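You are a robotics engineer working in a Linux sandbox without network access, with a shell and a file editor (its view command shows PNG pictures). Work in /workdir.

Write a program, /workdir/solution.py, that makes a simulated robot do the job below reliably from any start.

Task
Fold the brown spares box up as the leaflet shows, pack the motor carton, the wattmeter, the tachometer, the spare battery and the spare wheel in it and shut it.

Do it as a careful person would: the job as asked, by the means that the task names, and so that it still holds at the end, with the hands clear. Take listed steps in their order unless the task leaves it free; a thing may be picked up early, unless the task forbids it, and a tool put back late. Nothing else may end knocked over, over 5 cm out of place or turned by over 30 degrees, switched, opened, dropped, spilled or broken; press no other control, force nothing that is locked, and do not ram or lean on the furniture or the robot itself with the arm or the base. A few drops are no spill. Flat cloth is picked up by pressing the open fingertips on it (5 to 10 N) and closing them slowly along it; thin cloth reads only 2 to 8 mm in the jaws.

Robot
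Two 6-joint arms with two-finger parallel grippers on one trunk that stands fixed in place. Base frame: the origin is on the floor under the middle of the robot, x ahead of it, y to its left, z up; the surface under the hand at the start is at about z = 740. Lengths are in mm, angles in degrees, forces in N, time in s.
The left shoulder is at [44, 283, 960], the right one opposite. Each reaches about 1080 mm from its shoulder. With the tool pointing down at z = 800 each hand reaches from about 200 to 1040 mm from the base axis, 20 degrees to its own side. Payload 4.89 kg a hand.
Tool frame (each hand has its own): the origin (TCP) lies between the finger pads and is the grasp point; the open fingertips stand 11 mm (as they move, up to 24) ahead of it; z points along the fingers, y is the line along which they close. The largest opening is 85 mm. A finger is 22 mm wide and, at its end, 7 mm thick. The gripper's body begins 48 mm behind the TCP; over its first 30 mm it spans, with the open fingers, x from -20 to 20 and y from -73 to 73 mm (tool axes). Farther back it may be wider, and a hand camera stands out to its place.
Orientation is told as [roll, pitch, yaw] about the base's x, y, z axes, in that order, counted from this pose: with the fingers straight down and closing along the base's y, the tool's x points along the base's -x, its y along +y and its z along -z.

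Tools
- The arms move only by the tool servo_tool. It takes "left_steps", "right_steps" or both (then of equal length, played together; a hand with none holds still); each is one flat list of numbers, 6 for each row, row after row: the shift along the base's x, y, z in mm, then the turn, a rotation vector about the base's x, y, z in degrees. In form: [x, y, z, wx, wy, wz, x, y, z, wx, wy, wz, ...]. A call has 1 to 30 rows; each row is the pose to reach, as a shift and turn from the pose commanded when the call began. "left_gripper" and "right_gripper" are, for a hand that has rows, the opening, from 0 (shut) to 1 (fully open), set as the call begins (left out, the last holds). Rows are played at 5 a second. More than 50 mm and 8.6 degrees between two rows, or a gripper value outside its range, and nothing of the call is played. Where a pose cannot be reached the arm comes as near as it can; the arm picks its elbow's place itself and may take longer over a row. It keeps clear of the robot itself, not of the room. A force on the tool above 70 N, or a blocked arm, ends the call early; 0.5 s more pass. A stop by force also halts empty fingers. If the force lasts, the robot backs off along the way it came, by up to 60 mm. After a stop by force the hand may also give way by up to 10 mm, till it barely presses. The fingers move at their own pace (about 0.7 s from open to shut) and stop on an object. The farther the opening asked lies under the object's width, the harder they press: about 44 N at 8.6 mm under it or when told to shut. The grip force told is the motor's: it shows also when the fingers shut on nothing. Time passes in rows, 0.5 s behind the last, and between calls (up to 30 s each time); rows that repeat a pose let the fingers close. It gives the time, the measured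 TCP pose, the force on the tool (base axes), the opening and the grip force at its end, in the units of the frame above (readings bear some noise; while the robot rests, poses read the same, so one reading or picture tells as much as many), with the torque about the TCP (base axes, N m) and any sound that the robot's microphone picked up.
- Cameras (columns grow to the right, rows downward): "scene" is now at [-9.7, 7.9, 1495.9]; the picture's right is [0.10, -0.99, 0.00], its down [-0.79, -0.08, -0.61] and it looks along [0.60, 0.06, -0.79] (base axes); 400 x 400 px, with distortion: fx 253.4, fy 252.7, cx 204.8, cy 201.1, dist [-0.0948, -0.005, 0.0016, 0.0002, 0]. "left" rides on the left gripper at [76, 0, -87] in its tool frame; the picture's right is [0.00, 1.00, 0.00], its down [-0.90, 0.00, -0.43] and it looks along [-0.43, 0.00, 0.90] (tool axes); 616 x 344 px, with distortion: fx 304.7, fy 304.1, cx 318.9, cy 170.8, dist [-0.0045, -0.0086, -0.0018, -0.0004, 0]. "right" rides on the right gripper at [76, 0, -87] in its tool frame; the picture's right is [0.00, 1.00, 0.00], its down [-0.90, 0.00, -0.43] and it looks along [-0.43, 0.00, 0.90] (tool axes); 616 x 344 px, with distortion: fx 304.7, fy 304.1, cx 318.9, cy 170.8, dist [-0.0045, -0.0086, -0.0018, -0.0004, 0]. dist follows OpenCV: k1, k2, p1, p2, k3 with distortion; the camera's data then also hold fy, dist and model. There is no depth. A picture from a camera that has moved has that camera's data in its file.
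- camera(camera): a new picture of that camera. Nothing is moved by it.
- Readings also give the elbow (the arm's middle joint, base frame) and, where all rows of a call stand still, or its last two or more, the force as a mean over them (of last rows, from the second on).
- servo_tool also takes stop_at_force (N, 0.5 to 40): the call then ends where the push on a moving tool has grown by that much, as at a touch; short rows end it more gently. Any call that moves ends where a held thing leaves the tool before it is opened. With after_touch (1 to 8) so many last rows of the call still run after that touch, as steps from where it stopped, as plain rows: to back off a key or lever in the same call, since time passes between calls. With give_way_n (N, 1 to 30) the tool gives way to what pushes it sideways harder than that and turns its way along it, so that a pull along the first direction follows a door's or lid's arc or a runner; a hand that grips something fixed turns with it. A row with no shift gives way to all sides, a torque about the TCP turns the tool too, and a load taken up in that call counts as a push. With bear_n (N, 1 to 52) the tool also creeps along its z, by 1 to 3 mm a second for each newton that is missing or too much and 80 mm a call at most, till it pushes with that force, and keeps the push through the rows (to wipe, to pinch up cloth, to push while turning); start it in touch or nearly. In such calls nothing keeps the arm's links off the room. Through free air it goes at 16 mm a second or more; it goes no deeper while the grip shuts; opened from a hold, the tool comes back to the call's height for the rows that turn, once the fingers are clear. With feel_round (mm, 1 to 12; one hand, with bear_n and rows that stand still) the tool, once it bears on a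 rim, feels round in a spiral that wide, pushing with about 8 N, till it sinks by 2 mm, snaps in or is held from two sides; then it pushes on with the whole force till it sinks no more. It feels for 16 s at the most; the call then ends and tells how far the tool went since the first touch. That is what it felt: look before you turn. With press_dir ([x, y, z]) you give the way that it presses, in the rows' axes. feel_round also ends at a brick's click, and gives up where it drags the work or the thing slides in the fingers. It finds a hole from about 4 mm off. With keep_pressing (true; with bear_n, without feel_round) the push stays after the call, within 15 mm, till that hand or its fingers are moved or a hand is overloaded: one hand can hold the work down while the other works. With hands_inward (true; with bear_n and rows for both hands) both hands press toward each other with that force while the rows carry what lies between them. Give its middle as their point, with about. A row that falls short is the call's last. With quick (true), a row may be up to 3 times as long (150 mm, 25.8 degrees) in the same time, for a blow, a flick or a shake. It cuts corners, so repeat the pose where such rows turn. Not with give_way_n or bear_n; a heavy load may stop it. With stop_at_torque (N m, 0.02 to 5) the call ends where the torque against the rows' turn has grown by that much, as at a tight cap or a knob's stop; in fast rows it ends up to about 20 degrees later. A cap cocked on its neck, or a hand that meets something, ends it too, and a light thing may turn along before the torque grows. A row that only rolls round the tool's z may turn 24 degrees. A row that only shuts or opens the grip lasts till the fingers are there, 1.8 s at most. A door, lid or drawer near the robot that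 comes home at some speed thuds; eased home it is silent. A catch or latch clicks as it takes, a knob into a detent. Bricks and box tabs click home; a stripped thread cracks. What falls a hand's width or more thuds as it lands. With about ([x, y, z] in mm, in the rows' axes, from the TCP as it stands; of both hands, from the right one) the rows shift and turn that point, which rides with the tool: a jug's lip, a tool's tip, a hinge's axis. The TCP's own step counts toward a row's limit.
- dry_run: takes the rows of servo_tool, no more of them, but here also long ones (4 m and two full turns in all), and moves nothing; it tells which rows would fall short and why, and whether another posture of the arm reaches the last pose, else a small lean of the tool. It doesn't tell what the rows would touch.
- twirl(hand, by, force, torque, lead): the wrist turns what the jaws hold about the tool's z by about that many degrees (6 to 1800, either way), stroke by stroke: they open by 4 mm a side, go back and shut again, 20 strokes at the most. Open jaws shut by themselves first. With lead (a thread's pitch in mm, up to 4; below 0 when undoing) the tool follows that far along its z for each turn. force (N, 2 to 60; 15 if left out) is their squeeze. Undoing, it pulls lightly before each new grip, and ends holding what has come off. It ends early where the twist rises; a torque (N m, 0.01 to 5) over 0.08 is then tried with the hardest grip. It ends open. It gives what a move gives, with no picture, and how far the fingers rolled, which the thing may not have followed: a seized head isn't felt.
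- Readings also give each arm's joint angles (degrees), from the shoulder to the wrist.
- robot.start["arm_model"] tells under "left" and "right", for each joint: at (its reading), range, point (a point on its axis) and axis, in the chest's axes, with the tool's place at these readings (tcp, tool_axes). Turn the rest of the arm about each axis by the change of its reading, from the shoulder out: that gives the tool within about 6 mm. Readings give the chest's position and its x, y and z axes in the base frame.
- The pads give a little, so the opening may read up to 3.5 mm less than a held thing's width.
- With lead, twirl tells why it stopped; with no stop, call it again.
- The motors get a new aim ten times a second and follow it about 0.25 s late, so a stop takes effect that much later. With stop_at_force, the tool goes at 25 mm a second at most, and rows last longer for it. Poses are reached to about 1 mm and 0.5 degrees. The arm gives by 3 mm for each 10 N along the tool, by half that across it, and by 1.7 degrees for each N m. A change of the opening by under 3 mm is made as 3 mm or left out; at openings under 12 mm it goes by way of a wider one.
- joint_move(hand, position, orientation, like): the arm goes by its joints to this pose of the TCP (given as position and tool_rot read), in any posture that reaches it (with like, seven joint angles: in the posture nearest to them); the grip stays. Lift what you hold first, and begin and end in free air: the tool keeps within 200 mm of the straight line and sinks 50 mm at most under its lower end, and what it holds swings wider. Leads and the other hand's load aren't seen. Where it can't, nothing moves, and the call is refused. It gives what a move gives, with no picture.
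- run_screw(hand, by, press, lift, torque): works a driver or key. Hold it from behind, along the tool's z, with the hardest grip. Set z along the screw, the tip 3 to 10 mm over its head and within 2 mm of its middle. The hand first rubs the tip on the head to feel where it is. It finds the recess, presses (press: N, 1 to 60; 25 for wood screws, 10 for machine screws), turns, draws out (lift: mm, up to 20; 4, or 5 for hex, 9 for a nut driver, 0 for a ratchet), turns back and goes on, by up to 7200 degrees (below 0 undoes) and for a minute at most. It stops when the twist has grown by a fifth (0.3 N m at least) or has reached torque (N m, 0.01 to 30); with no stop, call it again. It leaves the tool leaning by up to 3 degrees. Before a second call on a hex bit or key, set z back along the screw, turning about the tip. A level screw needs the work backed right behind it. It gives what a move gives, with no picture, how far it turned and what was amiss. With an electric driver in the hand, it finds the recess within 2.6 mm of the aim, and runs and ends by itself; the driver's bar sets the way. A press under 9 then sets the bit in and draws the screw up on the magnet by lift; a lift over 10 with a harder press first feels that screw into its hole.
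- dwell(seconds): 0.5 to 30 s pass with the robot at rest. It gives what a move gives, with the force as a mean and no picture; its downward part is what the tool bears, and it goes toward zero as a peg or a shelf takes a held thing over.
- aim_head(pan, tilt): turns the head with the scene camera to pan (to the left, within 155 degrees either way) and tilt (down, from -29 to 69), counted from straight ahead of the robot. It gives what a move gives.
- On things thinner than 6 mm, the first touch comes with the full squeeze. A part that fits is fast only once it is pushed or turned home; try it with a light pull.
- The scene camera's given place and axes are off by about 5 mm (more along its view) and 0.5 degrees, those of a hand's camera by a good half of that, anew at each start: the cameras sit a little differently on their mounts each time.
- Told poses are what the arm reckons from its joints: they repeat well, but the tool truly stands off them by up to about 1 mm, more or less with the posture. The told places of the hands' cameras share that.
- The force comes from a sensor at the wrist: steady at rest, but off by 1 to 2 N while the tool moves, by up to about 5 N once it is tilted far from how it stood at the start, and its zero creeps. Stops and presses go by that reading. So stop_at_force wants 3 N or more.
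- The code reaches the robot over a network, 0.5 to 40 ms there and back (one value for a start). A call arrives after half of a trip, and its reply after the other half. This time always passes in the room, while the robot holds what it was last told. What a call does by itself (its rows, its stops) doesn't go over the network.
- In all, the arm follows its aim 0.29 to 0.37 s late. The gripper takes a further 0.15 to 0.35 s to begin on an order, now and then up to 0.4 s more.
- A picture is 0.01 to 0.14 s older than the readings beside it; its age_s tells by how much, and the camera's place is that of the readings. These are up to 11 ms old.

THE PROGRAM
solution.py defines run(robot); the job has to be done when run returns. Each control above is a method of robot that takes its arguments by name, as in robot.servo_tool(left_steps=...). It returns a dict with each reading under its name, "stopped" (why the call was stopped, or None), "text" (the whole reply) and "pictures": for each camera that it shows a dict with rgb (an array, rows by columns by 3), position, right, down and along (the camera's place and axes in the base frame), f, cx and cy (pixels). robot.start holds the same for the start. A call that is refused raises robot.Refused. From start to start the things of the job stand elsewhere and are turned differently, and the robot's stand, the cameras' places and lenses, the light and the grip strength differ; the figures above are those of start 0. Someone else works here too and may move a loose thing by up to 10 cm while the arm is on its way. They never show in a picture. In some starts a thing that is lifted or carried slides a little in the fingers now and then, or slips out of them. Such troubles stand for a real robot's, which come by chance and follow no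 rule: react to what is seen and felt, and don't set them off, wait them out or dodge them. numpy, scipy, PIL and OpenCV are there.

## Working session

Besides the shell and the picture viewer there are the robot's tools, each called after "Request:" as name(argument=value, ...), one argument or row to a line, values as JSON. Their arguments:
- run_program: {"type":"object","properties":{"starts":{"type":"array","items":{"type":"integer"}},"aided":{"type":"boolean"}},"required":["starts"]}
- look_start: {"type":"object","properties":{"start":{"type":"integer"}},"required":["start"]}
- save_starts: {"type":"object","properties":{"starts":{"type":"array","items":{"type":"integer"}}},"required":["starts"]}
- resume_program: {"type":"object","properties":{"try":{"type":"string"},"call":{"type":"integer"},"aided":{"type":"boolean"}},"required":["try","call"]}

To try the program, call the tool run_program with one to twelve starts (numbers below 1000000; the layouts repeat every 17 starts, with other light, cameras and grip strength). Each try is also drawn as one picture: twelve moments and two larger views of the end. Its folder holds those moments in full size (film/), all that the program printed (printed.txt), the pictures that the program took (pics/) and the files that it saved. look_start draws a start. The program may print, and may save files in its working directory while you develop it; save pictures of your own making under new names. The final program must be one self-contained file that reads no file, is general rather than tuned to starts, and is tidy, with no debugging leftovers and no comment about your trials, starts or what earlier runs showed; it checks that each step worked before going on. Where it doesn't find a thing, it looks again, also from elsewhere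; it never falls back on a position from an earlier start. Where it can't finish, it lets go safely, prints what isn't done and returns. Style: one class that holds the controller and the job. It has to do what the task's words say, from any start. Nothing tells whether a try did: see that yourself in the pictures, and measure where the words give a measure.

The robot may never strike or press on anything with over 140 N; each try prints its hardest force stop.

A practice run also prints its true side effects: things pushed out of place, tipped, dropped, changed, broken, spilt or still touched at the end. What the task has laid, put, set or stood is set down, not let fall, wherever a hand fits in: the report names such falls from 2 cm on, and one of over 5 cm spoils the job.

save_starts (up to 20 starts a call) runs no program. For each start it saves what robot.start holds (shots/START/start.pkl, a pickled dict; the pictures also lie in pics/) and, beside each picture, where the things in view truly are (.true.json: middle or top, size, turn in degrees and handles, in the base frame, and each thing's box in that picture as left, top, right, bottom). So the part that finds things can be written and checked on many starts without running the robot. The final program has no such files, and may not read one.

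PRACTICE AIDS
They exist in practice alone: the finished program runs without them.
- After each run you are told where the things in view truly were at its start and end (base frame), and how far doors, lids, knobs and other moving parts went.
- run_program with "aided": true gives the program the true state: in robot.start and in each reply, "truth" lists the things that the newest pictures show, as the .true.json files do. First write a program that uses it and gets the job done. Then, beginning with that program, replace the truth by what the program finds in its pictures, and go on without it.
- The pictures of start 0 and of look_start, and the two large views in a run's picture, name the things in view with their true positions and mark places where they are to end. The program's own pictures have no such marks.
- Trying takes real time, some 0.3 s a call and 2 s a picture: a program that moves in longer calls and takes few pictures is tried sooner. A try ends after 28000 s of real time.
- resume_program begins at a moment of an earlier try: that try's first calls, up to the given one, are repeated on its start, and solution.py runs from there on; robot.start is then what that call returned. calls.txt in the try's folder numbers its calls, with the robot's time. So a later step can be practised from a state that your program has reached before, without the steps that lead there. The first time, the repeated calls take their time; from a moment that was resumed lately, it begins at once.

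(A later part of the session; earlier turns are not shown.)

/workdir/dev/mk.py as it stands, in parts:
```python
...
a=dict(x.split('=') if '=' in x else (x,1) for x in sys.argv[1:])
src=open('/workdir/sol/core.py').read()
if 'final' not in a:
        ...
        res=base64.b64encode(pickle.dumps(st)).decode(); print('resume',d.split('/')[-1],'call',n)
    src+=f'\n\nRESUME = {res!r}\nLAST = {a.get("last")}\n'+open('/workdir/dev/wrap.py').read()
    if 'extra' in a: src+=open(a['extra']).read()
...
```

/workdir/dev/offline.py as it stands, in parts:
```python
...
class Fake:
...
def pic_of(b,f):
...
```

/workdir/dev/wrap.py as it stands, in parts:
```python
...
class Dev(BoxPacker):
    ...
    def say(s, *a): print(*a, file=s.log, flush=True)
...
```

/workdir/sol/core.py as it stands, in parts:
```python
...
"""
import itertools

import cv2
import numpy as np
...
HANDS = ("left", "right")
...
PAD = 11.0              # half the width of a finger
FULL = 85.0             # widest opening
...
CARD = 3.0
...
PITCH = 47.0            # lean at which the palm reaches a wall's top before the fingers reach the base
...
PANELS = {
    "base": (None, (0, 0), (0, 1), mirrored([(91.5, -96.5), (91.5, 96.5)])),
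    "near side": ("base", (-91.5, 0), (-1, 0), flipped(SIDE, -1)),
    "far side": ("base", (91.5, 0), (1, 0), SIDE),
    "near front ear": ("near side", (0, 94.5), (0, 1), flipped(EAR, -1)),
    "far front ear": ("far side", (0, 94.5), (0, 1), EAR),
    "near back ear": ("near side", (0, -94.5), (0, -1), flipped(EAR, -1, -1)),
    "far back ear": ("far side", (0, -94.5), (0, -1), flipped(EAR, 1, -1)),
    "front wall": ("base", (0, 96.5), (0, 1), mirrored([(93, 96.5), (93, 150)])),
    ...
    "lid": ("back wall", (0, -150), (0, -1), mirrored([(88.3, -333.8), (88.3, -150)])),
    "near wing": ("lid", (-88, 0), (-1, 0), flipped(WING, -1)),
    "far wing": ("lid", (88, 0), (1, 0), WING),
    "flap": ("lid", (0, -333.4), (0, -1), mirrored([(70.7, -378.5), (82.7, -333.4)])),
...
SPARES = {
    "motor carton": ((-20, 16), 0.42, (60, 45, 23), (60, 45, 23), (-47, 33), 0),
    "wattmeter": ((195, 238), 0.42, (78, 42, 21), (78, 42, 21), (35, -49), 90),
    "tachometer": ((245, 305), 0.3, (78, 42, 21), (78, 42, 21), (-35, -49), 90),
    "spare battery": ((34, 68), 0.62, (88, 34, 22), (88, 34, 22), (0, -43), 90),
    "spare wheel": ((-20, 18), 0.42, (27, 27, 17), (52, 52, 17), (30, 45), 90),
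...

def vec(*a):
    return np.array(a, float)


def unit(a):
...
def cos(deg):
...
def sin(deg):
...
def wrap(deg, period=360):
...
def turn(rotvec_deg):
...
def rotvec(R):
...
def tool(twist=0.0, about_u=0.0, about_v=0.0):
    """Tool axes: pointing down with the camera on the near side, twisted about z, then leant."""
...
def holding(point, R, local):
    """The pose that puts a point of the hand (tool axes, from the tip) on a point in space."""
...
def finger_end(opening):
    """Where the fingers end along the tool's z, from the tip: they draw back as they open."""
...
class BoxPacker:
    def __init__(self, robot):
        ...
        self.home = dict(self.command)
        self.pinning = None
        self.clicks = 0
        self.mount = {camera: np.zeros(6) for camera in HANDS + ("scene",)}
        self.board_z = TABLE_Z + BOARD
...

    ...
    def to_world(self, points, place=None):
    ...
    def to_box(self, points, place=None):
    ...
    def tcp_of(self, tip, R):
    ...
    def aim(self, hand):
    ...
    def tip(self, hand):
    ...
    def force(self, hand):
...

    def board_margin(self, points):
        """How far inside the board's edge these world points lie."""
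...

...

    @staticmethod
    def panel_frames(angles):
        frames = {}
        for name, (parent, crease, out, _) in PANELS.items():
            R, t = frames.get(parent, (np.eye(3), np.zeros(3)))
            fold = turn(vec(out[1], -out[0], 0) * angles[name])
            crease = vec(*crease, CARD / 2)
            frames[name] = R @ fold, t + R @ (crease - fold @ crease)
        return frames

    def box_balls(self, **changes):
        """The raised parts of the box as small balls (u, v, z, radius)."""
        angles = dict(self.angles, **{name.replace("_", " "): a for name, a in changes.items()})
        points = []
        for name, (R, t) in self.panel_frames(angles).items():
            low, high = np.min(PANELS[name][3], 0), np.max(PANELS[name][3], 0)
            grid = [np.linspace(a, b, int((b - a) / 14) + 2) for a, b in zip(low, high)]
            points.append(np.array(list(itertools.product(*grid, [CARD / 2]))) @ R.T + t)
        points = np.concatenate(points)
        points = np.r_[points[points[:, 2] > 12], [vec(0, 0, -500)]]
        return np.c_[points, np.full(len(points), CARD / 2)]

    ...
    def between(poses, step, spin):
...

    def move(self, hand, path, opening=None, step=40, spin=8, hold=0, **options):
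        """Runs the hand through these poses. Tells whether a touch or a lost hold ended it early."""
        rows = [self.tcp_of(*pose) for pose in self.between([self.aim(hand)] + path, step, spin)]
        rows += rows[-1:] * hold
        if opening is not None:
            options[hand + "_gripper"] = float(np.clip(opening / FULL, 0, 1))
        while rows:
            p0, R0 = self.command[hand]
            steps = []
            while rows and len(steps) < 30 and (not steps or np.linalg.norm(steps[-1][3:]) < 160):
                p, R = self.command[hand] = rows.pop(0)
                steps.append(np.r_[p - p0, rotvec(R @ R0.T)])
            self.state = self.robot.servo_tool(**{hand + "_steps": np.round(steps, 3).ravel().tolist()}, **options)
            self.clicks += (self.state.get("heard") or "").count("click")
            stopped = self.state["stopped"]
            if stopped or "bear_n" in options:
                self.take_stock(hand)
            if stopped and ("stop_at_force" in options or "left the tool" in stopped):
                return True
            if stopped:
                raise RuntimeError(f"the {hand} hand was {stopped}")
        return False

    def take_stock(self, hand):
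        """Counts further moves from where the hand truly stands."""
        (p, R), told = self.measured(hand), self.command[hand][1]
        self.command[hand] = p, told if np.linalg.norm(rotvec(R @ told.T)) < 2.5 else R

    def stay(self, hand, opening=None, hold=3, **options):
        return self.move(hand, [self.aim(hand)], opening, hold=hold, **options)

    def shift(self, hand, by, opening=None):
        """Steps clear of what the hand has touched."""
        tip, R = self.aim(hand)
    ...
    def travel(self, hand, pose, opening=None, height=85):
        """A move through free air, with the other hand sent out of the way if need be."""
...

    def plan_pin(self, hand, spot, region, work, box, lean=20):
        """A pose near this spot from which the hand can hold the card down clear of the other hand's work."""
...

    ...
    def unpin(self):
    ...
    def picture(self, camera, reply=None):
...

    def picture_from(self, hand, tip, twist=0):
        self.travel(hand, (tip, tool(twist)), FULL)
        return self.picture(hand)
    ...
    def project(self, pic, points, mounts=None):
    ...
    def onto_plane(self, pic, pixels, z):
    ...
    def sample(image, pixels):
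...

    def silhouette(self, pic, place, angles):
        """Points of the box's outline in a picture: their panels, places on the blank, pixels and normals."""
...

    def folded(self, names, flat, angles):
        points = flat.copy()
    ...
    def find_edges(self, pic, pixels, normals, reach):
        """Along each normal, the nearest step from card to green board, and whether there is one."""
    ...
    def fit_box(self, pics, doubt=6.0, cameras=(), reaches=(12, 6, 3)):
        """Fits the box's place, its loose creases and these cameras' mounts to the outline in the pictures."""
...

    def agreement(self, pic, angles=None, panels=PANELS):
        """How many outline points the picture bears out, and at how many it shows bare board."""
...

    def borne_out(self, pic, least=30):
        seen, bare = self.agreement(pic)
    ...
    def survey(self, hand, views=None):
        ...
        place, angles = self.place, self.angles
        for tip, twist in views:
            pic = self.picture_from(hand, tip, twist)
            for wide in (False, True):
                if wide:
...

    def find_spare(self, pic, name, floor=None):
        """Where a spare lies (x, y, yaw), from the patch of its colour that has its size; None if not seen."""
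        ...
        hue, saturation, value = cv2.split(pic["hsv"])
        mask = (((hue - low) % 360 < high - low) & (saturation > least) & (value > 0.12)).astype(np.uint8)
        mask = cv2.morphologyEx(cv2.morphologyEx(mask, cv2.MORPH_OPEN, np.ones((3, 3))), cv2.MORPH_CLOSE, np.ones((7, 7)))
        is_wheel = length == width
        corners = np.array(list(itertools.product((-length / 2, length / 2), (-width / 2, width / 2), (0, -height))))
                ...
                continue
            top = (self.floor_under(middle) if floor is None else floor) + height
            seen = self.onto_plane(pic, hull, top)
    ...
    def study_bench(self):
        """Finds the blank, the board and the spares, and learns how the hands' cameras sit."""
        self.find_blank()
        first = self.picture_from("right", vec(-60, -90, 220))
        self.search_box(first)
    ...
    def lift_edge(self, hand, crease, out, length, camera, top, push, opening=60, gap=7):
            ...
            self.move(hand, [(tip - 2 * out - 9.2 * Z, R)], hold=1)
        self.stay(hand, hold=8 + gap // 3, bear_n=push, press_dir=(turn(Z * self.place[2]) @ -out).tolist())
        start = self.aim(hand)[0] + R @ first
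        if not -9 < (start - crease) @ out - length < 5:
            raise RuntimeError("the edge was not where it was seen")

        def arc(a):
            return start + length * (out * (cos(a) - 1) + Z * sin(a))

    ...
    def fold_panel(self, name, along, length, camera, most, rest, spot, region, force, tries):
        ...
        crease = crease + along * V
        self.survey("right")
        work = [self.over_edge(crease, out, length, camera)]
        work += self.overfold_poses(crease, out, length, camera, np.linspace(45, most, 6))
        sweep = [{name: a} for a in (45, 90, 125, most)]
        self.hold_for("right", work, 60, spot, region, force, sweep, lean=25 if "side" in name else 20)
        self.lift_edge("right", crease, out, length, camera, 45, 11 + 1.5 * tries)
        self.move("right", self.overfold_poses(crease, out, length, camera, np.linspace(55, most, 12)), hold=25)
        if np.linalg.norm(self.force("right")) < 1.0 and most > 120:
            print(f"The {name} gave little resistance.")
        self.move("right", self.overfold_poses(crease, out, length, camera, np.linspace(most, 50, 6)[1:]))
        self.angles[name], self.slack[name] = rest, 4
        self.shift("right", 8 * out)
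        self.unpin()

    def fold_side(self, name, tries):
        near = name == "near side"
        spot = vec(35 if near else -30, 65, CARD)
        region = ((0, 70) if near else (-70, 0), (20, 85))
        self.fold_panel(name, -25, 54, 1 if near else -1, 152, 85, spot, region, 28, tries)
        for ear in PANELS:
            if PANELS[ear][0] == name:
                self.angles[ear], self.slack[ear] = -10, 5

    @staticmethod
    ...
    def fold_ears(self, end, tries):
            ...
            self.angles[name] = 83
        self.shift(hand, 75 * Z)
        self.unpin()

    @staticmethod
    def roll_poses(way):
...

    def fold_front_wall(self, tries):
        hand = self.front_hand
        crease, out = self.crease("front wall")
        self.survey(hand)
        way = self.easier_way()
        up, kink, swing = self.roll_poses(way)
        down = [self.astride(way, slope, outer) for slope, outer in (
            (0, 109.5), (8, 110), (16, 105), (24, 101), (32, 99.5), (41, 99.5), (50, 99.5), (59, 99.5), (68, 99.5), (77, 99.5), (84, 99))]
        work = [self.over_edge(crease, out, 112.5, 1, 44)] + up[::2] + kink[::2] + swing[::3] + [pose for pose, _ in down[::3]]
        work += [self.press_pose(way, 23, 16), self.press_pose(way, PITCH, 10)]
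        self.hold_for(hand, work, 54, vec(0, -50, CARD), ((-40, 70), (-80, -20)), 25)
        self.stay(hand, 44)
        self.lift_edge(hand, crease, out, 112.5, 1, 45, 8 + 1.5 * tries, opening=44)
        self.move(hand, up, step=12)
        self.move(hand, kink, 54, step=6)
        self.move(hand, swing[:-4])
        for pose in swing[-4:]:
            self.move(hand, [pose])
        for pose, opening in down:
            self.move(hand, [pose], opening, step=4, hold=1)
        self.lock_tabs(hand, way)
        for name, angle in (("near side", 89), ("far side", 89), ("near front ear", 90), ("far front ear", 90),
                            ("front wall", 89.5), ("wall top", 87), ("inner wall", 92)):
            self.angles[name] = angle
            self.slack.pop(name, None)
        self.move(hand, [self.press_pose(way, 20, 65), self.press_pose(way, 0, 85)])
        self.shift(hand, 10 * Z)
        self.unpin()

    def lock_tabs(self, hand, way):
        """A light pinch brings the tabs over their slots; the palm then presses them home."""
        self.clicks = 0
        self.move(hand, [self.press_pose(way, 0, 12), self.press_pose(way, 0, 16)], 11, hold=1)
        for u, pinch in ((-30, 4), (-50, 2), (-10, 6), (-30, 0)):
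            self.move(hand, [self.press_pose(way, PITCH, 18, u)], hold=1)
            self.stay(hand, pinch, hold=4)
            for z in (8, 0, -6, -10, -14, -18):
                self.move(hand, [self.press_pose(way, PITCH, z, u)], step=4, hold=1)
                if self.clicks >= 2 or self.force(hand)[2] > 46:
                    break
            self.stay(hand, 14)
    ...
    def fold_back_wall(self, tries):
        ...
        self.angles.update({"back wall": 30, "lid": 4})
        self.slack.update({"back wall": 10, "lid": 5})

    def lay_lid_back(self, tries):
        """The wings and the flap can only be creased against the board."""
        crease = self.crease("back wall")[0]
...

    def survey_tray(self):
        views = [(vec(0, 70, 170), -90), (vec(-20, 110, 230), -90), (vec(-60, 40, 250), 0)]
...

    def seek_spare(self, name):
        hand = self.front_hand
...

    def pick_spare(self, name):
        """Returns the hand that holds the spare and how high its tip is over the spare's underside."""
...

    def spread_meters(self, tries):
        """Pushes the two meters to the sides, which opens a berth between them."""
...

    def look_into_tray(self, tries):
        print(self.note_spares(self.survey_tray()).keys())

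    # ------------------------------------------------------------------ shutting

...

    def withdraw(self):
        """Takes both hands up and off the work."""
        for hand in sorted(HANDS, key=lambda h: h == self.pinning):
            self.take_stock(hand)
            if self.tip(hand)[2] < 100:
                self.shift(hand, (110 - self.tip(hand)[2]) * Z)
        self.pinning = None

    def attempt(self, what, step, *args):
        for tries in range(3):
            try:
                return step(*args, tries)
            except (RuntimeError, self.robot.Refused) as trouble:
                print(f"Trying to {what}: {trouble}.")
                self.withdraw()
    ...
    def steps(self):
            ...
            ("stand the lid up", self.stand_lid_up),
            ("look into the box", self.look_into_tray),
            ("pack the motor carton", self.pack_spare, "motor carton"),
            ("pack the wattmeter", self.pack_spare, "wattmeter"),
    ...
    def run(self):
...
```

```bash
cd /workdir && python3 - <<'E'
s=open('sol/core.py').read()
def rep(a,b,n=1):
    global s
    assert s.count(a)>=1,a
    s=s.replace(a,b) if n==0 else s.replace(a,b,n)
def cut(a,b,new):
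    global s
    i=s.index(a); j=s.index(b,i); s=s[:i]+new+s[j:]
rep("import itertools\n","import itertools\nimport re\n")
rep("        self.pinning = None\n        self.clicks = 0\n","        self.pinning = None                         # the hand that holds the card down\n        self.carrying = None                        # the hand that holds a spare, and where it took it\n        self.clicks = 0\n")
cut("    def move(self, hand, path","    def take_stock",'''    def move(self, hand, path, opening=None, step=40, spin=8, hold=0, **options):
        """Runs the hand through these poses. Tells whether a touch or a lost spare ended it early."""
        poses = self.between([self.aim(hand)] + path, step, spin)
        poses += poses[-1:] * hold
        if opening is not None:
            options[hand + "_gripper"] = float(np.clip(opening / FULL, 0, 1))
        while poses:
            p0, R0 = self.command[hand]
            rows = []
            for pose in poses[:30]:
                p, R = self.tcp_of(*pose)
                rows.append(np.r_[p - p0, rotvec(R @ R0.T)])
                if np.linalg.norm(rows[-1][3:]) > 160:
                    break
            self.state = self.robot.servo_tool(**{hand + "_steps": np.round(rows, 3).ravel().tolist()}, **options)
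            self.command[hand] = p, R
            self.clicks += (self.state.get("heard") or "").count("click")
            stopped = self.state["stopped"] or ""
            if stopped or "bear_n" in options:
                self.take_stock(hand)
            if "left the tool" in stopped and not self.carrying:
                row = re.search(r"row (\\d+)", stopped)
                poses = poses[min(int(row[1]) if row else 1, len(poses) - 1):]
                poses = self.between([self.aim(hand), poses[0]], step, spin) + poses[1:]
            elif "left the tool" in stopped or (stopped and "stop_at_force" in options):
                return True
            elif stopped:
                raise RuntimeError(f"the {hand} hand was {stopped}")
            else:
                poses = poses[len(rows):]
        return False

''')
rep('''    def picture_from(self, hand, tip, twist=0):
        self.travel(hand, (tip, tool(twist)), FULL)''','''    def picture_from(self, hand, tip, *angles):
        self.travel(hand, (tip, tool(*angles)), FULL)''')
rep('''        for tip, twist in views:
            pic = self.picture_from(hand, tip, twist)
            for wide''','''        for view in views:
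            pic = self.picture_from(hand, *view)
            for wide''')
rep('''    def find_spare(self, pic, name, floor=None):''','''    def check_folded(self, hand, rests):
        """Looks whether these panels stand at about these angles; of one that does not, notes how it lies."""
        self.angles.update(rests)
        self.slack.update(dict.fromkeys(rests, 4))
        pic = self.survey(hand)
        for name, rest in rests.items():
            def score(angle):
                return np.subtract(*self.agreement(pic, {**self.angles, name: angle}, [name]))

            low = max(np.arange(-15, rest - 30, 3.0), key=score)
            if score(low) > max(score(self.angles[name]), 0) + 4:
                self.angles[name] = max(low, 0)
                raise RuntimeError(f"the {name} does not stand")

    def find_spare(self, pic, name):''')
rep("top = (self.floor_under(middle) if floor is None else floor) + height","top = self.floor_under(middle) + height")
cut("        mask = (((hue - low)","        is_wheel",'''        in_hue = (hue - low) % 360 < high - low
        mask = (in_hue & (saturation > least) & (value > 0.12)).astype(np.uint8)
        glare = (value > 0.9) & (in_hue | (saturation < 0.12))
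        mask |= glare & cv2.dilate(mask, np.ones((7, 7)))
        mask = cv2.morphologyEx(cv2.morphologyEx(mask, cv2.MORPH_OPEN, np.ones((3, 3))), cv2.MORPH_CLOSE, np.ones((7, 7)))
''')
rep('''        self.find_blank()
        first''','''        self.mount = {camera: np.zeros(6) for camera in self.mount}
        self.find_blank()
        first''')
# edge lift: approach by position across a wide gap
rep('''        self.stay(hand, hold=8 + gap // 3, bear_n=push''','''        if gap > 7:
            self.move(hand, [(self.aim(hand)[0] - (gap - 7) * out, R)], step=6, hold=1)
        self.stay(hand, hold=10, bear_n=push''')
cut('''        self.survey("right")
        work = [self.over_edge(crease, out, length, camera)]''',"    def fold_side",'''        self.survey("right")
        start = self.angles[name] if self.angles[name] > 25 else 0
        arc = self.overfold_poses(crease, out, length, camera, np.linspace(max(start - 20, 15) if start else 55, most, 12))
        first = (arc[0][0] + 8 * out, arc[0][1]) if start else self.over_edge(crease, out, length, camera)
        sweep = [{name: a} for a in (45, 90, 125, most)]
        self.hold_for("right", [first] + arc[::2] + arc[-1:], 60, spot, region, force, sweep, 25 if "side" in name else 20)
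        if not start:
            self.lift_edge("right", crease, out, length, camera, 45, 11 + 1.5 * tries)
        self.move("right", arc, hold=25)
        self.move("right", self.overfold_poses(crease, out, length, camera, np.linspace(most, 50, 6)[1:]))
        self.angles[name] = rest
        self.shift("right", 8 * out)
        self.unpin()
        for ear in PANELS:
            if PANELS[ear][0] == name:
                self.angles[ear], self.slack[ear] = -10, 5
        self.check_folded("right", {name: rest})

''')
rep('''spot, region, 28, tries)
        for ear in PANELS:
            if PANELS[ear][0] == name:
                self.angles[ear], self.slack[ear] = -10, 5
''','''spot, region, 28, tries)
''')
rep('''        self.shift(hand, 75 * Z)
        self.unpin()
''','''        self.shift(hand, 75 * Z)
        self.unpin()
        self.check_folded(hand, {f"near {end} ear": 83, f"far {end} ear": 83})
''')
cut("    @staticmethod\n    def roll_poses","    @staticmethod\n    def press_pose",'''    @staticmethod
    def roll_poses(way):
        """Pushing the front wall up, kinking its top inward, and turning about the finger that stays on it."""
        R = tool(-90)
        up = [holding(vec(0, v, z), R, vec(-PAD, 0, finger_end(44)))
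              for v, z in ((175, 72), (150, 88), (125, 96), (98, 98), (85, 96))]
        kink = [holding(vec(0, v, z), R, vec(-PAD, 0, finger_end(54)))
                for v, z in ((85, 96), (72, 90), (60, 80), (53, 70), (49, 62))]
        inner = vec(0, -27 * way, finger_end(54))
        a, b = kink[-1][0] + R @ inner, vec(-33 * way, 49, 62)
        swing = [holding(a + (b - a) * k, tool(90 * k * way - 90), inner) for k in np.linspace(0, 1, 13)[1:]]
        return up, kink, swing

    @staticmethod
    def astride(way, inner, outer, z):
        """The pose and opening that put the fingers' inner faces at these v, inside and outside the front wall."""
        opening = outer - inner
        return holding(vec(-33 * way, (inner + outer) / 2, z), tool(90 * way - 90), Z * finger_end(opening)), opening

''')
cut("    def fold_front_wall","    def lock_tabs",'''    def fold_front_wall(self, tries):
        hand = self.front_hand
        crease, out = self.crease("front wall")
        self.survey(hand)
        way = self.easier_way()
        up, kink, swing = self.roll_poses(way)
        gather = [holding(vec(-33 * way, v, z), tool(90 * way - 90, -lean), vec(0, way * 37.5, finger_end(75)))
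                  for v, z, lean in ((185, 38, 35), (101, 38, 35), (110, 42, 25), (122, 60, 0))]
        creased = self.angles["front wall"] > 25
        work = gather if creased else [self.over_edge(crease, out, 112.5, 1, 44)] + up[::2] + kink[::2] + swing[::3]
        pressing = [self.astride(way, 55, 100, 35)[0], self.press_pose(way, 23, 16), self.press_pose(way, PITCH, 10)]
        self.hold_for(hand, work + pressing, 54, vec(0, -50, CARD), ((-40, 70), (-80, -20)), 25)
        if creased:
            self.stay(hand, 75)
            self.move(hand, gather, step=8)
        else:
            self.stay(hand, 44)
            self.lift_edge(hand, crease, out, 112.5, 1, 45, 8 + 1.5 * tries, opening=44)
            self.move(hand, up, step=12)
            self.angles.update({"front wall": 89.5, "wall top": 85, "inner wall": 95})
            self.move(hand, kink, 54, step=6)
            self.move(hand, swing)
        self.roll_in(hand, way)
        self.lock_tabs(hand, way)
        for name, angle in (("near side", 89), ("far side", 89), ("near front ear", 90), ("far front ear", 90)):
            self.angles[name] = angle
            self.slack.pop(name, None)
        self.move(hand, [self.press_pose(way, 20, 65), self.press_pose(way, 0, 85)])
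        self.shift(hand, 10 * Z)
        self.unpin()

    def roll_in(self, hand, way, radius=38):
        """The inner finger follows the inner wall down its arc. The ears hold it up for a while, then give way."""
        for slope in range(0, 81, 8):
            reached = np.degrees(np.arcsin(np.clip((57 - self.tip(hand)[2]) / radius, -1, 1)))
            ahead = min(slope, reached + 22)
            z = max(57 - radius * sin(slope) + 1.5 * cos(slope), self.tip(hand)[2] - 22)
            outer = np.interp(slope, (8, 30), (108, 99.5))
            pose, opening = self.astride(way, 90.5 - radius * cos(ahead) - 1.5 * sin(ahead), outer, z)
            self.move(hand, [pose], opening, step=4, hold=1)
        if self.opening(hand) > 45:
            self.stay(hand, 75)
            raise RuntimeError("the inner wall did not roll in")

''')
open('sol/core.py','w').write(s)
E
sed -n '/^def\|^class/p' dev/offline.py; cat dev/offline.py | head -40
```

```text
class Fake:
def truth(n):
def pic_of(b,f):
import sys,glob,time,pickle,json; sys.path[:0]=['/workdir/dev','/workdir/sol']
from util import loadpic
from core import *
np.set_printoptions(precision=1,suppress=True,linewidth=200)
class Fake:
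    class Refused(Exception): pass
    def __init__(s,n): s.start=pickle.load(open(f'/workdir/shots/{n}/start.pkl','rb'))
def truth(n):
    T={}
    for f in sorted(glob.glob(f'/workdir/shots/{n}/pics/*.true.json')):
        d=json.load(open(f))
        for t in (d if isinstance(d,list) else d.get('things',d.get('truth',[]))): T[t['name']]=t
    return T
def pic_of(b,f):
    cam=f.split('_')[-1][:-4]
    return b.picture(cam,{'pictures':{cam:loadpic(f)}})
```

```bash
cd /workdir && ls runs/039_start0/pics/*.png | tail -14 | xargs -n1 basename | tr '\n' ' '; python3 - <<'E'
import glob,os,subprocess
fs=sorted(glob.glob('/workdir/runs/039_start0/pics/*.png'))[-13:]
n=[os.path.basename(f)[:4] for f in fs]
subprocess.run(['python3','dev/mont.py','runs/039_start0','3','0.75']+[n[i] for i in (1,3,5,7,9,10)],stdout=subprocess.DEVNULL)
E
```

```text
268_left.png 270_left.png 277_left.png 283_left.png 289_left.png 296_left.png 302_left.png 313_left.png 319_left.png 325_left.png 332_left.png 338_left.png 340_left.png 355_right.png 
```

View /workdir/pics/m.png

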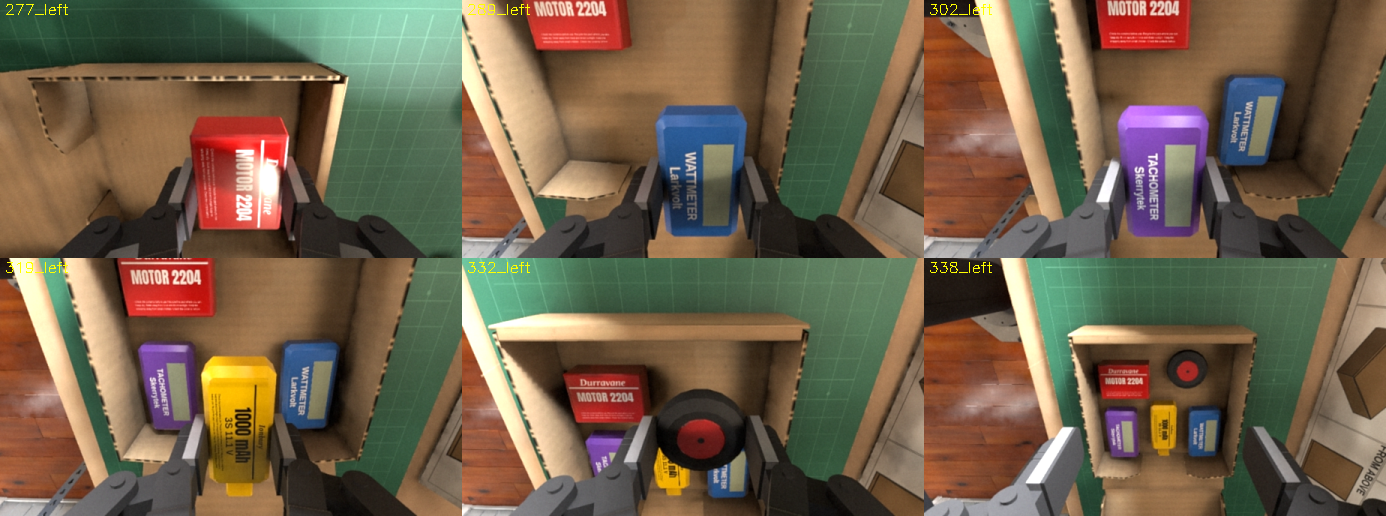

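```bash
cd /workdir && python3 - <<'E'
s=open('sol/core.py').read()
def rep(a,b,n=1):
    global s
    assert s.count(a)>=1,a
    s=s.replace(a,b) if n==0 else s.replace(a,b,n)
def cut(a,b,new):
    global s
    i=s.index(a); j=s.index(b,i); s=s[:i]+new+s[j:]
rep("    def find_spare(self, pic, name):","    def find_spare(self, pic, name, floor=None):")
rep("top = self.floor_under(middle) + height","top = (floor or self.floor_under(middle)) + height")
cut("    def pick_spare","    def spread_meters",'''    def hover_over(self, name):
        """Brings a hand over the spare and looks again, till two looks agree. Returns that hand."""
        if name not in self.spares:
            self.seek_spare(name)
        for _ in range(4):
            hand, over = self.grasp_pose(name, 85)
            self.travel(hand, over, FULL)
            last = self.spares.pop(name)
            if name not in self.note_spares(self.picture(hand)):
                self.seek_spare(name)
            if np.linalg.norm((self.spares[name] - last)[:2]) < 20:
                return
        raise RuntimeError(f"the {name} does not keep its place")

    def pick_spare(self, name):
        """Returns the hand that holds the spare and how high its tip is over the spare's underside."""
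        _, width, height = SPARES[name][3]
        self.hover_over(name)
        floor = self.floor_under(vec(*self.spares[name][:2], 0)) - self.board_z
        hand, (tip, R) = self.grasp_pose(name, floor + 4)
        self.travel(hand, (vec(*tip[:2], 80), R), width + (10 if self.is_inside(name) else 20), height=80)
        self.move(hand, [(tip + Z * (height + 6), R)], step=15)
        if self.move(hand, [(tip, R)], step=5, stop_at_force=7):
            if self.tip(hand)[2] > max(floor, 0) + 9:
                raise RuntimeError(f"a finger came down on the {name}")
            self.shift(hand, 3 * Z)
        self.stay(hand, 0, hold=5)
        if min(abs(self.opening(hand) - side + 1) for side in (width, height)) > 4.5:
            self.stay(hand, max(width, self.opening(hand)) + 10)
            raise RuntimeError(f"the {name} was not gripped squarely")
        self.carrying = hand, self.aim(hand)
        del self.spares[name]
        return hand, self.tip(hand)[2] - floor

    def lower(self, hand, tip, R):
        """Lowers what the hand holds to this pose or till it rests. Tells how far above the pose that is."""
        self.move(hand, [(tip + 14 * Z, R)], step=12, stop_at_force=10)
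        for _ in range(2):
            if not self.move(hand, [(tip - 5 * Z, R)], step=3, stop_at_force=6) or self.tip(hand)[2] < tip[2] + 3:
                break
        return self.tip(hand)[2] - tip[2]

    def let_go(self, hand):
        self.carrying = None
        self.stay(hand, self.opening(hand) + 7)
        self.shift(hand, (85 - self.tip(hand)[2]) * Z)

    def pack_spare(self, name, tries):
        *_, berth, way = SPARES[name]
        hand, grip_height = self.pick_spare(name)
        held = self.opening(hand)
        tip, R = vec(*berth, 80), tool(-way)
        if self.travel(hand, (tip, R), height=80) or self.opening(hand) < held - 14:
            self.carrying = None
            raise RuntimeError(f"the {name} slipped from the fingers")
        seen = self.find_spare(self.picture(hand), name, self.board_z + tip[2] - grip_height)
        off_centre = 0 if seen is None else (self.to_box(vec(*seen[:2], 0)) - tip) @ R[:, 0]
        for share in (1, 0.8, 0.5):
            tip = vec(*berth, 0) * share - R[:, 0] * off_centre * (abs(off_centre) > 4)
            self.move(hand, [(tip + 80 * Z, R)])
            if self.lower(hand, tip + Z * (CARD + grip_height), R) < 27:
                break
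            self.shift(hand, (80 - self.tip(hand)[2]) * Z)
        else:
            raise RuntimeError(f"the {name} found no room")
        self.let_go(hand)
        self.check_packed([name])

    def check_packed(self, names):
        """Looks whether these spares lie in the box, clear of where the wings and the flap go down."""
        for name in names:
            self.spares.pop(name, None)
        for view in TRAY_VIEWS:
            self.note_spares(self.survey(self.front_hand, [view] + TRAY_VIEWS))
            if all(name in self.spares for name in names):
                break
        for name in names:
            if not self.is_inside(name):
                raise RuntimeError(f"the {name} is not in the box")
            middle, yaw = self.spare_in_box(name)
            length, width, _ = SPARES[name][3]
            reach = np.abs(turn(Z * yaw)) @ vec(length, width, 0) / 2 if length > width else width / 2
            if max(abs(middle[0]), 0) + np.atleast_1d(reach)[0] > 86 or (middle + reach)[1] > 86:
                raise RuntimeError(f"the {name} lies too near a wall")

''')
cut("    def look_into_tray","    # ------------------------------------------------------------------ shutting",'''    def check_all_packed(self, tries):
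        for name in SPARES if tries else ():
            if not self.is_inside(name):
                self.pack_spare(name, tries)
        self.check_packed(SPARES)

''')
cut("    def survey_tray","    def seek_spare","")
rep("        self.survey_tray()\n","        if not tries:\n            self.survey(self.front_hand, TRAY_VIEWS)\n")
rep('''            ("look into the box", self.look_into_tray),\n''','')
rep("self.look_into_tray","self.check_all_packed")
rep('''        self.slack.update({"back wall": 10, "lid": 5})

    # ------------------------------------------------------------------ moving''','''        self.slack.update({"back wall": 10, "lid": 5})
        self.survey(self.front_hand, TRAY_VIEWS)

    # ------------------------------------------------------------------ moving''')
rep('''

def vec(*a):''','''# where a hand looks into the folded tray from: tip and twist
TRAY_VIEWS = [((0, 70, 170), -90), ((-20, 20, 230), -90), ((-30, 0, 230), 0)]


def vec(*a):''')
rep("self.travel(hand, (tip, tool(*angles)), FULL)","self.travel(hand, (vec(*tip), tool(*angles)), FULL)")
cut("    def withdraw(self):","    def attempt",'''    def withdraw(self):
        """Puts back what is still held and takes both hands up and off the work."""
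        for hand in sorted(HANDS, key=lambda h: h == self.pinning):
            self.take_stock(hand)
            if self.tip(hand)[2] < 100:
                self.shift(hand, (110 - self.tip(hand)[2]) * Z)
        self.pinning = None
        if self.carrying:
            hand, (tip, R) = self.carrying
            self.travel(hand, (tip + 70 * Z, R))
            self.lower(hand, tip, R)
            self.let_go(hand)

''')
rep('''        """Brings a hand over the spare and looks again, till two looks agree. Returns that hand."""''','''        """Brings a hand over the spare and looks again, till two looks agree."""''')
rep("            if max(abs(middle[0]), 0) + np.atleast_1d(reach)[0] > 86 or (middle + reach)[1] > 86:","            if max((abs(middle) + reach)[0], (middle + reach)[1]) > 86:")
open('sol/core.py','w').write(s)
E
cat > dev/t_chk.py <<'E'
from offline import *
import os,re
def load(run,i):
    b=BoxPacker(Fake(int(run.split('start')[1])%17)); n,st=pickle.load(open(f'/workdir/runs/{run}/state{i:02d}.pkl','rb')); st.pop('index'); b.__dict__.update(st); return b
def pics(run):
    """step -> list of picture files"""
    fs=sorted(f for f in glob.glob(f'/workdir/runs/{run}/pics/*.png') if not os.path.basename(f).startswith('000'))
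    out={};k=0
    for l in open(f'/workdir/runs/{run}/log.txt'):
        if l.startswith('===='): st=int(l.split()[1]); out[st]=[]
        elif ' PIC ' in l and int(l.split()[0])>0: out[st].append(fs[k]); k+=1
    return out
if __name__=='__main__':
  for run in ('039_start0','039_start1','039_start4','039_start13'):
    P=pics(run)
    for step,nxt,rests in ((1,2,{'near side':85}),(3,4,{'far side':85}),(4,5,{'near front ear':83,'far front ear':83}),(5,6,{'near back ear':83,'far back ear':83}),(10,11,{'near wing':94}),(11,12,{'far wing':94}),(12,13,{'flap':68})):
        if nxt not in P: continue
        if not P[nxt]: nxt+=1
        o=''
        for lab,i in (('open',step),('done',nxt)):
            b=load(run,i); pic=pic_of(b,P[i][0]); b.angles.update(rests); b.slack.update(dict.fromkeys(rests,4))
            b.fit_box([pic],10); o+=f' | {lab} {b.borne_out(pic)}'
            for name,rest in rests.items():
                sc=lambda a:np.subtract(*b.agreement(pic,{**b.angles,name:a},[name]))
                low=max(np.arange(-15,rest-30,3.0),key=sc); o+=f' low{low:.0f}:{sc(low)} fit{b.angles[name]:.0f}:{sc(b.angles[name])}'
        print(run[-7:],list(rests)[0],o)
  run='039_start0';P=pics(run)
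  for i,n in zip((15,16,17,19,20),SPARES):
    b=load(run,i); pic=pic_of(b,P[i][1]); r=b.find_spare(pic,n,b.board_z+80-4.4); print(n,None if r is None else b.to_box(vec(*r[:2],0))[:2]-SPARES[n][4])
  run='039_start1';P=pics(run); b=load(run,19)
  for f in P[19][:12]: print(os.path.basename(f),b.find_spare(pic_of(b,f),'spare battery'),end='; ')
E
cd dev && python3 t_chk.py
```

```text
Traceback (most recent call last):
  File "/workdir/dev/t_chk.py", line 15, in <module>
    P=pics(run)
  File "/workdir/dev/t_chk.py", line 11, in pics
    elif ' PIC ' in l and int(l.split()[0])>0: out[st].append(fs[k]); k+=1
                                                              ~~^^^
IndexError: list index out of range
```

```bash
cd /workdir && grep -c PIC runs/039_start0/log.txt; ls runs/039_start0/pics/*.png | wc -l; grep PIC runs/039_start0/log.txt | head -8; ls runs/039_start0/pics/*.png | head -8
```

```text
50
50
  1 PIC scene
  1 PIC right
  1 PIC left
  3 PIC right
  5 PIC right
  7 PIC right
  9 PIC right
 11 PIC right
runs/039_start0/pics/000_left.png
runs/039_start0/pics/000_right.png
runs/039_start0/pics/000_scene.png
runs/039_start0/pics/002_right.png
runs/039_start0/pics/005_right.png
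runs/039_start0/pics/007_right.png
runs/039_start0/pics/010_right.png
runs/039_start0/pics/012_right.png
```

```bash
cd /workdir/dev && sed -i 's/int(l.split()\[0\])>0/int(l.split()[0])>1/' t_chk.py && python3 t_chk.py
```

```text
_start0 near side  | open True low-12:2 fit90:0 | done True low0:-13 fit84:31
_start0 far side  | open True low-3:25 fit82:21 | done True low-6:31 fit86:31
_start0 near front ear  | open True low-9:7 fit83:0 low3:4 fit83:0 | done True low0:5 fit83:0 low51:-5 fit81:5
_start0 near back ear  | open True low-15:13 fit83:0 low-12:17 fit83:0 | done True low0:17 fit83:0 low48:-5 fit84:6
_start0 near wing  | open True low-6:34 fit95:4 | done True low60:-30 fit94:33
_start0 far wing  | open True low-6:21 fit94:-7 | done True low-15:-1 fit99:22
_start0 flap  | open True low12:34 fit73:15 | done True low12:26 fit69:37
_start1 near side  | open True low-12:31 fit90:0 | done True low-15:-31 fit85:32
_start1 far side  | open True low-3:25 fit82:21 | done True low-6:31 fit86:31
_start1 near front ear  | open True low-6:11 fit83:0 low-15:1 fit83:0 | done True low0:7 fit83:0 low51:-5 fit81:3
_start1 near back ear  | open True low-15:16 fit83:0 low-12:17 fit83:0 | done True low3:13 fit83:8 low48:-5 fit82:6
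_start1 near wing  | open True low-6:34 fit95:5 | done True low60:-30 fit94:33
_start1 far wing  | open True low-6:22 fit94:-7 | done True low-15:-4 fit98:22
_start1 flap  | open True low12:35 fit74:15 | done True low18:27 fit69:36
_start4 near side  | open True low-12:31 fit89:0 | done True low-15:-31 fit85:33
_start4 far side  | open True low-3:24 fit82:21 | done True low-6:31 fit86:31
_start4 near front ear  | open True low-9:12 fit83:0 low-15:2 fit83:0 | done True low0:8 fit83:0 low51:-4 fit81:6
_start4 near back ear  | open True low-15:13 fit83:0 low-15:19 fit83:0 | done True low3:14 fit83:8 low48:-5 fit84:6
start13 near side  | open True low-12:31 fit89:0 | done True low-15:-31 fit84:32
start13 far side  | open True low-3:25 fit82:21 | done True low-6:31 fit86:31
start13 near front ear  | open True low3:6 fit83:0 low-15:2 fit83:0 | done True low6:6 fit83:0 low51:-4 fit81:4
start13 near back ear  | open True low0:6 fit83:0 low-15:17 fit83:0 | done True low3:14 fit83:0 low48:-5 fit83:6
motor carton [2.3 1.7]
wattmeter [ 0.9 -0.1]
tachometer [ 0.  -0.3]
spare battery [0. 1.]
spare wheel [ 0.3 -0.4]
313_left.png None; 315_left.png [737.3 123.7   2.6]; 317_left.png None; 320_left.png [737.7 124.    2.9]; 322_left.png None; 324_left.png [737.3 124.1   2.2]; 326_left.png None; 330_left.png [737.7 123.9   2.7]; 332_left.png [731.6 127.7   2. ]; 341_left.png [748.1 189.3   2.3]; 343_left.png None; 345_left.png [748.2 185.4   2.6]; 
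```

```bash
cd /workdir/dev && cat > t2.py <<'E'
from t_chk import *
run='039_start1';P=pics(run); b=load(run,19); pic=pic_of(b,P[19][0])
h,s,v=cv2.split(pic['hsv'])
for row in (90,100,120,150,190,205,212): print(row,' '.join(f'{h[row,c]:.0f}/{s[row,c]*100:.0f}/{v[row,c]*100:.0f}' for c in range(296,330,3)))
im=cv2.resize(pic['rgb'][70:230,280:380,::-1],None,fx=4,fy=4,interpolation=cv2.INTER_NEAREST); cv2.imwrite('/workdir/pics/m.png',im)
E
python3 t2.py
```

```text
90 142/29/25 141/28/24 144/29/25 140/30/22 141/29/20 64/48/20 43/75/56 43/75/66 43/76/65 43/75/65 43/74/65 43/75/66
100 141/28/25 138/31/21 140/31/18 137/41/11 134/49/8 46/92/13 43/76/63 43/74/68 43/73/68 44/74/68 43/74/68 43/73/68
120 112/21/25 46/76/40 42/76/61 41/70/63 41/71/63 41/74/63 41/77/63 42/79/62 42/77/64 42/76/64 42/76/63 41/76/63
150 112/19/27 45/70/48 42/74/62 40/42/87 40/39/88 41/35/88 41/28/75 41/29/88 42/15/66 41/13/68 40/14/68 41/26/81
190 134/19/28 56/40/31 42/67/62 42/27/96 46/17/100 53/10/100 59/3/99 60/0/100 70/0/100 43/0/100 39/1/99 4/0/100
205 140/24/32 89/28/33 44/72/60 44/32/91 47/17/100 58/9/100 60/2/100 181/0/100 358/0/100 50/0/100 6/0/100 20/0/100
212 139/25/33 111/24/33 47/60/56 42/57/71 42/29/95 42/25/95 43/21/95 43/19/95 44/17/96 43/17/96 43/18/95 44/19/96
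```

View /workdir/pics/m.png

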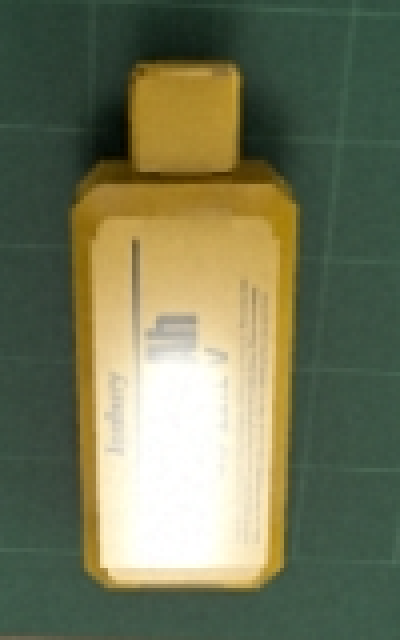

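```bash
cd /workdir && python3 - <<'E'
s=open('sol/core.py').read()
def rep(a,b,n=1):
    global s
    assert s.count(a)>=1,a
    s=s.replace(a,b) if n==0 else s.replace(a,b,n)
def cut(a,b,new):
    global s
    i=s.index(a); j=s.index(b,i); s=s[:i]+new+s[j:]
cut("        glare = (value > 0.9)","        mask = cv2.morphologyEx(cv2.morphologyEx(mask, cv2.MORPH_OPEN",'''        nearby = cv2.dilate(value * mask, np.ones((7, 7)))
        mask |= (nearby > 0) & (value > 1.05 * nearby) & (in_hue | (saturation < 0.12))    # washed out by glare
''')
cut("    def silhouette(self","    def folded(self",'''    def cover(self, pic, place, angles):
        """The pixels that the box takes up in a picture."""
        cover = np.zeros(pic["red"].shape, np.float32)
        for name, (R, t) in self.panel_frames(angles).items():
            corners = np.array([(u, v, z) for u, v in PANELS[name][3] for z in (0, CARD)]) @ R.T + t
            pixels = np.clip(self.project(pic, self.to_world(corners, place)), -9999, 9999)
            cv2.fillConvexPoly(cover, cv2.convexHull(np.round(pixels).astype(np.int32)), 1.0)
        return cover

    def silhouette(self, pic, place, angles):
        """Points of the box's outline in a picture: their panels, places on the blank, pixels and normals."""
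        names, flat, pixels, normals = [], [], [], []
        for name, (R, t) in self.panel_frames(angles).items():
            def shown(points):
                return self.project(pic, self.to_world(points @ R.T + t, place))

            corners = np.c_[PANELS[name][3], np.zeros(len(PANELS[name][3]))]
            middle = shown(np.r_[corners, corners + CARD * Z]).mean(0)
            edges = [(a, b, int(np.linalg.norm(b - a) / 6)) for a, b in zip(corners, np.roll(corners, 1, 0))]
            points = np.concatenate([np.linspace(a, b, count + 2)[1:-1] for a, b, count in edges])
            ways = np.concatenate([np.tile(unit(b - a), (count, 1)) for a, b, count in edges])
            low, high = shown(points), shown(points + CARD * Z)
            normal = unit(shown(points + ways) - low) @ [[0, 1], [-1, 0]]
            normal *= np.sign((((low + high) / 2 - middle) * normal).sum(1, keepdims=True))
            top = ((high - low) * normal).sum(1, keepdims=True) > 0
            names += [name] * len(points)
            flat.append(points + top * CARD * Z)
            pixels.append(np.where(top, high, low))
            normals.append(normal)
        flat, pixels, normals = map(np.concatenate, (flat, pixels, normals))
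        beyond = pixels[:, None] + normals[:, None] * vec(2, 3, 4)[:, None]
        keep = ((pixels > 4).all(1) & (pixels < vec(*pic["red"].shape[::-1]) - 5).all(1)
                & (self.sample(self.cover(pic, place, angles), beyond).max(1) < 0.5))
        return np.array(names)[keep], flat[keep], pixels[keep], normals[keep]

''')
cut("    def agreement(self","    def borne_out",'''    def agreement(self, pic):
        """How many outline points the picture bears out, and at how many it shows bare board."""
        _, _, pixels, normals = self.silhouette(pic, self.place, self.angles)
        if not len(pixels):
            return 0, 0
        found, ok = self.find_edges(pic, pixels, normals, 3)
        bare = self.sample(pic["green"], pixels[:, None] - normals[:, None] * vec(3, 5)[:, None]).min(1) > 0.5
        return (ok & (np.linalg.norm(found - pixels, axis=1) < 1.8)).sum(), bare.sum()

''')
cut("    def check_folded","    def find_spare",'''    def check_folded(self, hand, rests, v):
        """Looks, from over this v, whether the board shows where these panels lay before they were folded."""
        self.angles.update(rests)
        self.slack.update(dict.fromkeys(rests, 4))
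        pic = self.survey(hand, [((0, v, 220), -90 if v > 0 else 90), ((-30, v, 260), 0)])
        taken = cv2.dilate(self.cover(pic, self.place, self.angles), np.ones((9, 9)))
        for name in rests:
            rows, columns = np.nonzero(self.cover(pic, self.place, {**self.angles, name: 0}) > taken)
            if len(rows):
                on_board = self.board_margin(self.onto_plane(pic, np.c_[columns, rows], self.board_z)) > 8
                card, green = (pic[kind][rows, columns][on_board].sum() for kind in ("card", "green"))
                if card > green / 2 + 40:
                    raise RuntimeError(f"the {name} does not stand")

''')
rep('''        start = self.aim(hand)[0] + R @ first
        if not -9 < (start - crease) @ out - length < 5:
            raise RuntimeError("the edge was not where it was seen")
''','''        start = self.aim(hand)[0] + R @ first
        if (start - crease) @ out > length + 5:
            raise RuntimeError("the finger met something short of the edge")
        if (start - crease) @ out < length - 9:
            return      # the panel stood ajar, so the finger is behind it already
''')
cut('''        start = self.angles[name] if''',"    def fold_side",'''        arc = self.overfold_poses(crease, out, length, camera, np.linspace(55, most, 12))
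        work = [self.over_edge(crease, out, length, camera)] + arc[::2] + arc[-1:]
        sweep = [{name: a} for a in (45, 90, 125, most)]
        self.hold_for("right", work, 60, spot, region, force, sweep, lean=25 if "side" in name else 20)
        self.lift_edge("right", crease, out, length, camera, 45, 11 + 1.5 * tries)
        self.move("right", arc, hold=25)
        self.move("right", self.overfold_poses(crease, out, length, camera, np.linspace(most, 50, 6)[1:]))
        self.angles[name] = rest
        self.shift("right", 8 * out)
        self.unpin()
        for ear in PANELS:
            if PANELS[ear][0] == name:
                self.angles[ear], self.slack[ear] = -10, 5
        self.check_folded("right", {name: rest}, -60 if "side" in name else -290)

''')
rep('f"far {end} ear": 83})','f"far {end} ear": 83}, 90 * sv)')
rep('''            self.angles.update({"front wall": 89.5, "wall top": 85, "inner wall": 95})
            self.move(hand, kink, 54, step=6)
''','''            self.move(hand, kink, 54, step=6, hold=1)
            if self.force(hand)[2] < 2.5:
                raise RuntimeError("the front wall did not come up")
            self.angles.update({"front wall": 89.5, "wall top": 85, "inner wall": 95})
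''')
open('sol/core.py','w').write(s)
w=open('dev/wrap.py').read()
w=w.replace("    def plan_pin(s","    def check_folded(s, hand, rests, v):\n        try: super().check_folded(hand, rests, v)\n        finally: s.say('    CHECKED')\n    def plan_pin(s") if 'CHECKED' not in w and 0 else w
open('dev/wrap.py','w').write(w)
E
cd dev; cat > t2.py <<'E'
from t_chk import *
run='039_start1';P=pics(run); b=load(run,19)
for f in P[19][:12]: print(os.path.basename(f),b.find_spare(pic_of(b,f),'spare battery'),end='; ')
run='039_start0';P=pics(run)
for i,n in zip((15,16,17,19,20),SPARES):
    b=load(run,i); pic=pic_of(b,P[i][1]); r=b.find_spare(pic,n,b.board_z+80-4.4); print(n,None if r is None else b.to_box(vec(*r[:2],0))[:2]-SPARES[n][4])
E
python3 t2.py; cat dry.py | head -60
```

```text
313_left.png [735.3 128.1   2.3]; 315_left.png [737.3 123.7   2.6]; 317_left.png [735.2 128.1   2.4]; 320_left.png [737.7 124.    2.9]; 322_left.png [734.6 128.    1.2]; 324_left.png [737.3 124.1   2.2]; 326_left.png [734.6 128.3   2.6]; 330_left.png [737.7 123.9   2.7]; 332_left.png [734.5 127.8   2. ]; 341_left.png [748.1 189.3   2.3]; 343_left.png [745.8 188.5   0.3]; 345_left.png [748.3 185.4   2.6]; motor carton None
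wattmeter [ 0.9 -0.1]
tachometer [-0.3 -0.6]
spare battery [-0.1  1. ]
spare wheel [ 0.3 -0.4]
# dry simulation: perfect robot without physics, to catch plain errors and look at the plans
exec(open('/workdir/dev/offline.py').read())
import traceback
class Dry(BoxPacker):
    def __init__(s,n):
        super().__init__(Fake(n)); s.T=truth(n); s.op={h:85. for h in HANDS}; s.worst={}; s.rows=0; s.cur=''; s.out=[]
    def measured(s,h): return s.command[h] if hasattr(s,'command') else super().measured(h)
    def opening(s,h): return s.op[h]
    def force(s,h): return s.fake_force
    fake_force=vec(0,0,30)
    def move(s,hand,path,opening=None,step=40,spin=8,hold=0,**o):
        rows=s.between([s.aim(hand)]+path,step,spin); s.rows+=len(rows)+hold+2.5
        if opening is not None: s.op[hand]=opening
        who=traceback.extract_stack(limit=3)
        if who[1].name=='slide_box' and opening==0: s.op[hand]=3
        if who[0].name=='pick_spare' and opening==0: s.op[hand]=SPARES[s.cur.replace('pack the ','')][3][1]
        st=s.strain(hand,rows); g=s.gap(s.hand_balls(hand,rows,s.op[hand]),s.hand_balls(OTHER[hand],[s.aim(OTHER[hand])],s.op[OTHER[hand]]))
        if st>5: s.out.append('%s:%s strain %.0f'%(s.cur,hand[0],st))
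        if g<5: s.out.append('%s:%s gap %.0f'%(s.cur,hand[0],g))
        s.command[hand]=s.tcp_of(*rows[-1]); s.clicks=2
        if 'bear_n' in o and 'keep_pressing' not in o:
            p,R=s.command[hand]; s.command[hand]=p+vec(*o['press_dir'])*(7 if hold<12 else 28),R
            s.fake_force=-10*vec(*o['press_dir'])@turn(Z*s.place[2])+30*Z
        return False
    def study_bench(s):
        tb=s.T['brown spares box']; s.place=vec(*tb['centre'][:2],wrap(tb['yaw']+180))
        c=s.to_world(vec(29,-7,0) if n==0 else vec(-5,-42,0)); s.board=vec(*c[:2],0 if n==0 else s.place[2]),vec(169,449)
        for m in SPARES:
            if m in s.T: s.spares[m]=vec(*s.T[m]['centre'][:2],s.T[m]['yaw'])
        if n==16: s.front_hand='right'
    def picture(s,c,r=None): return None
    def fit_box(s,*a,**k): pass
    def borne_out(s,*a): return True
    def agreement(s,*a): return 100,0
    def project(s,pic,p): return p
    def sample(s,*a): return np.ones(1)
    def note_spares(s,pic):
        for m in SPARES:
            if m not in s.spares: s.spares[m]=vec(*s.T[m]['centre'][:2],s.T[m]['yaw'])
        return s.spares
    def look_into_tray(s,t): s.survey_tray()
    def plan_pin(s,*a,**k):
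        p=super().plan_pin(*a,**k); s.pins.append('%s%s%s'%(a[0][0],p[0][:2].round().astype(int),tool_angles(p[1]).round().astype(int))); return p
    def lock_tabs(s,h,w): s.out.append('way%d'%w); super().lock_tabs(h,w)
    def best_place(s,*a):
        p=super().best_place(*a); s.out.append('slide%s'%s.to_box(vec(*p[:2],0))[:2].round()); return p
    def attempt(s,what,step,*a):
        s.cur=what
        try: step(*a,0)
        except RuntimeError as e:
            if 'did not come up' not in str(e): s.out.append('%s: %s'%(what,e))
            else: s.angles.update({'back wall':30,'lid':4})
            s.unpin()
class P(dict):
    def __missing__(s,k): return None
Dry.picture=lambda s,c,r=None:P()
for n in map(int,sys.argv[1:]):
    t=time.time(); b=Dry(n); b.pins=[]; b.run(); print(n,'time %.0f cpu %.0f'%(b.rows/5,time.time()-t),*dict.fromkeys(b.out),sep=' | '); print('    ',*b.pins)
```

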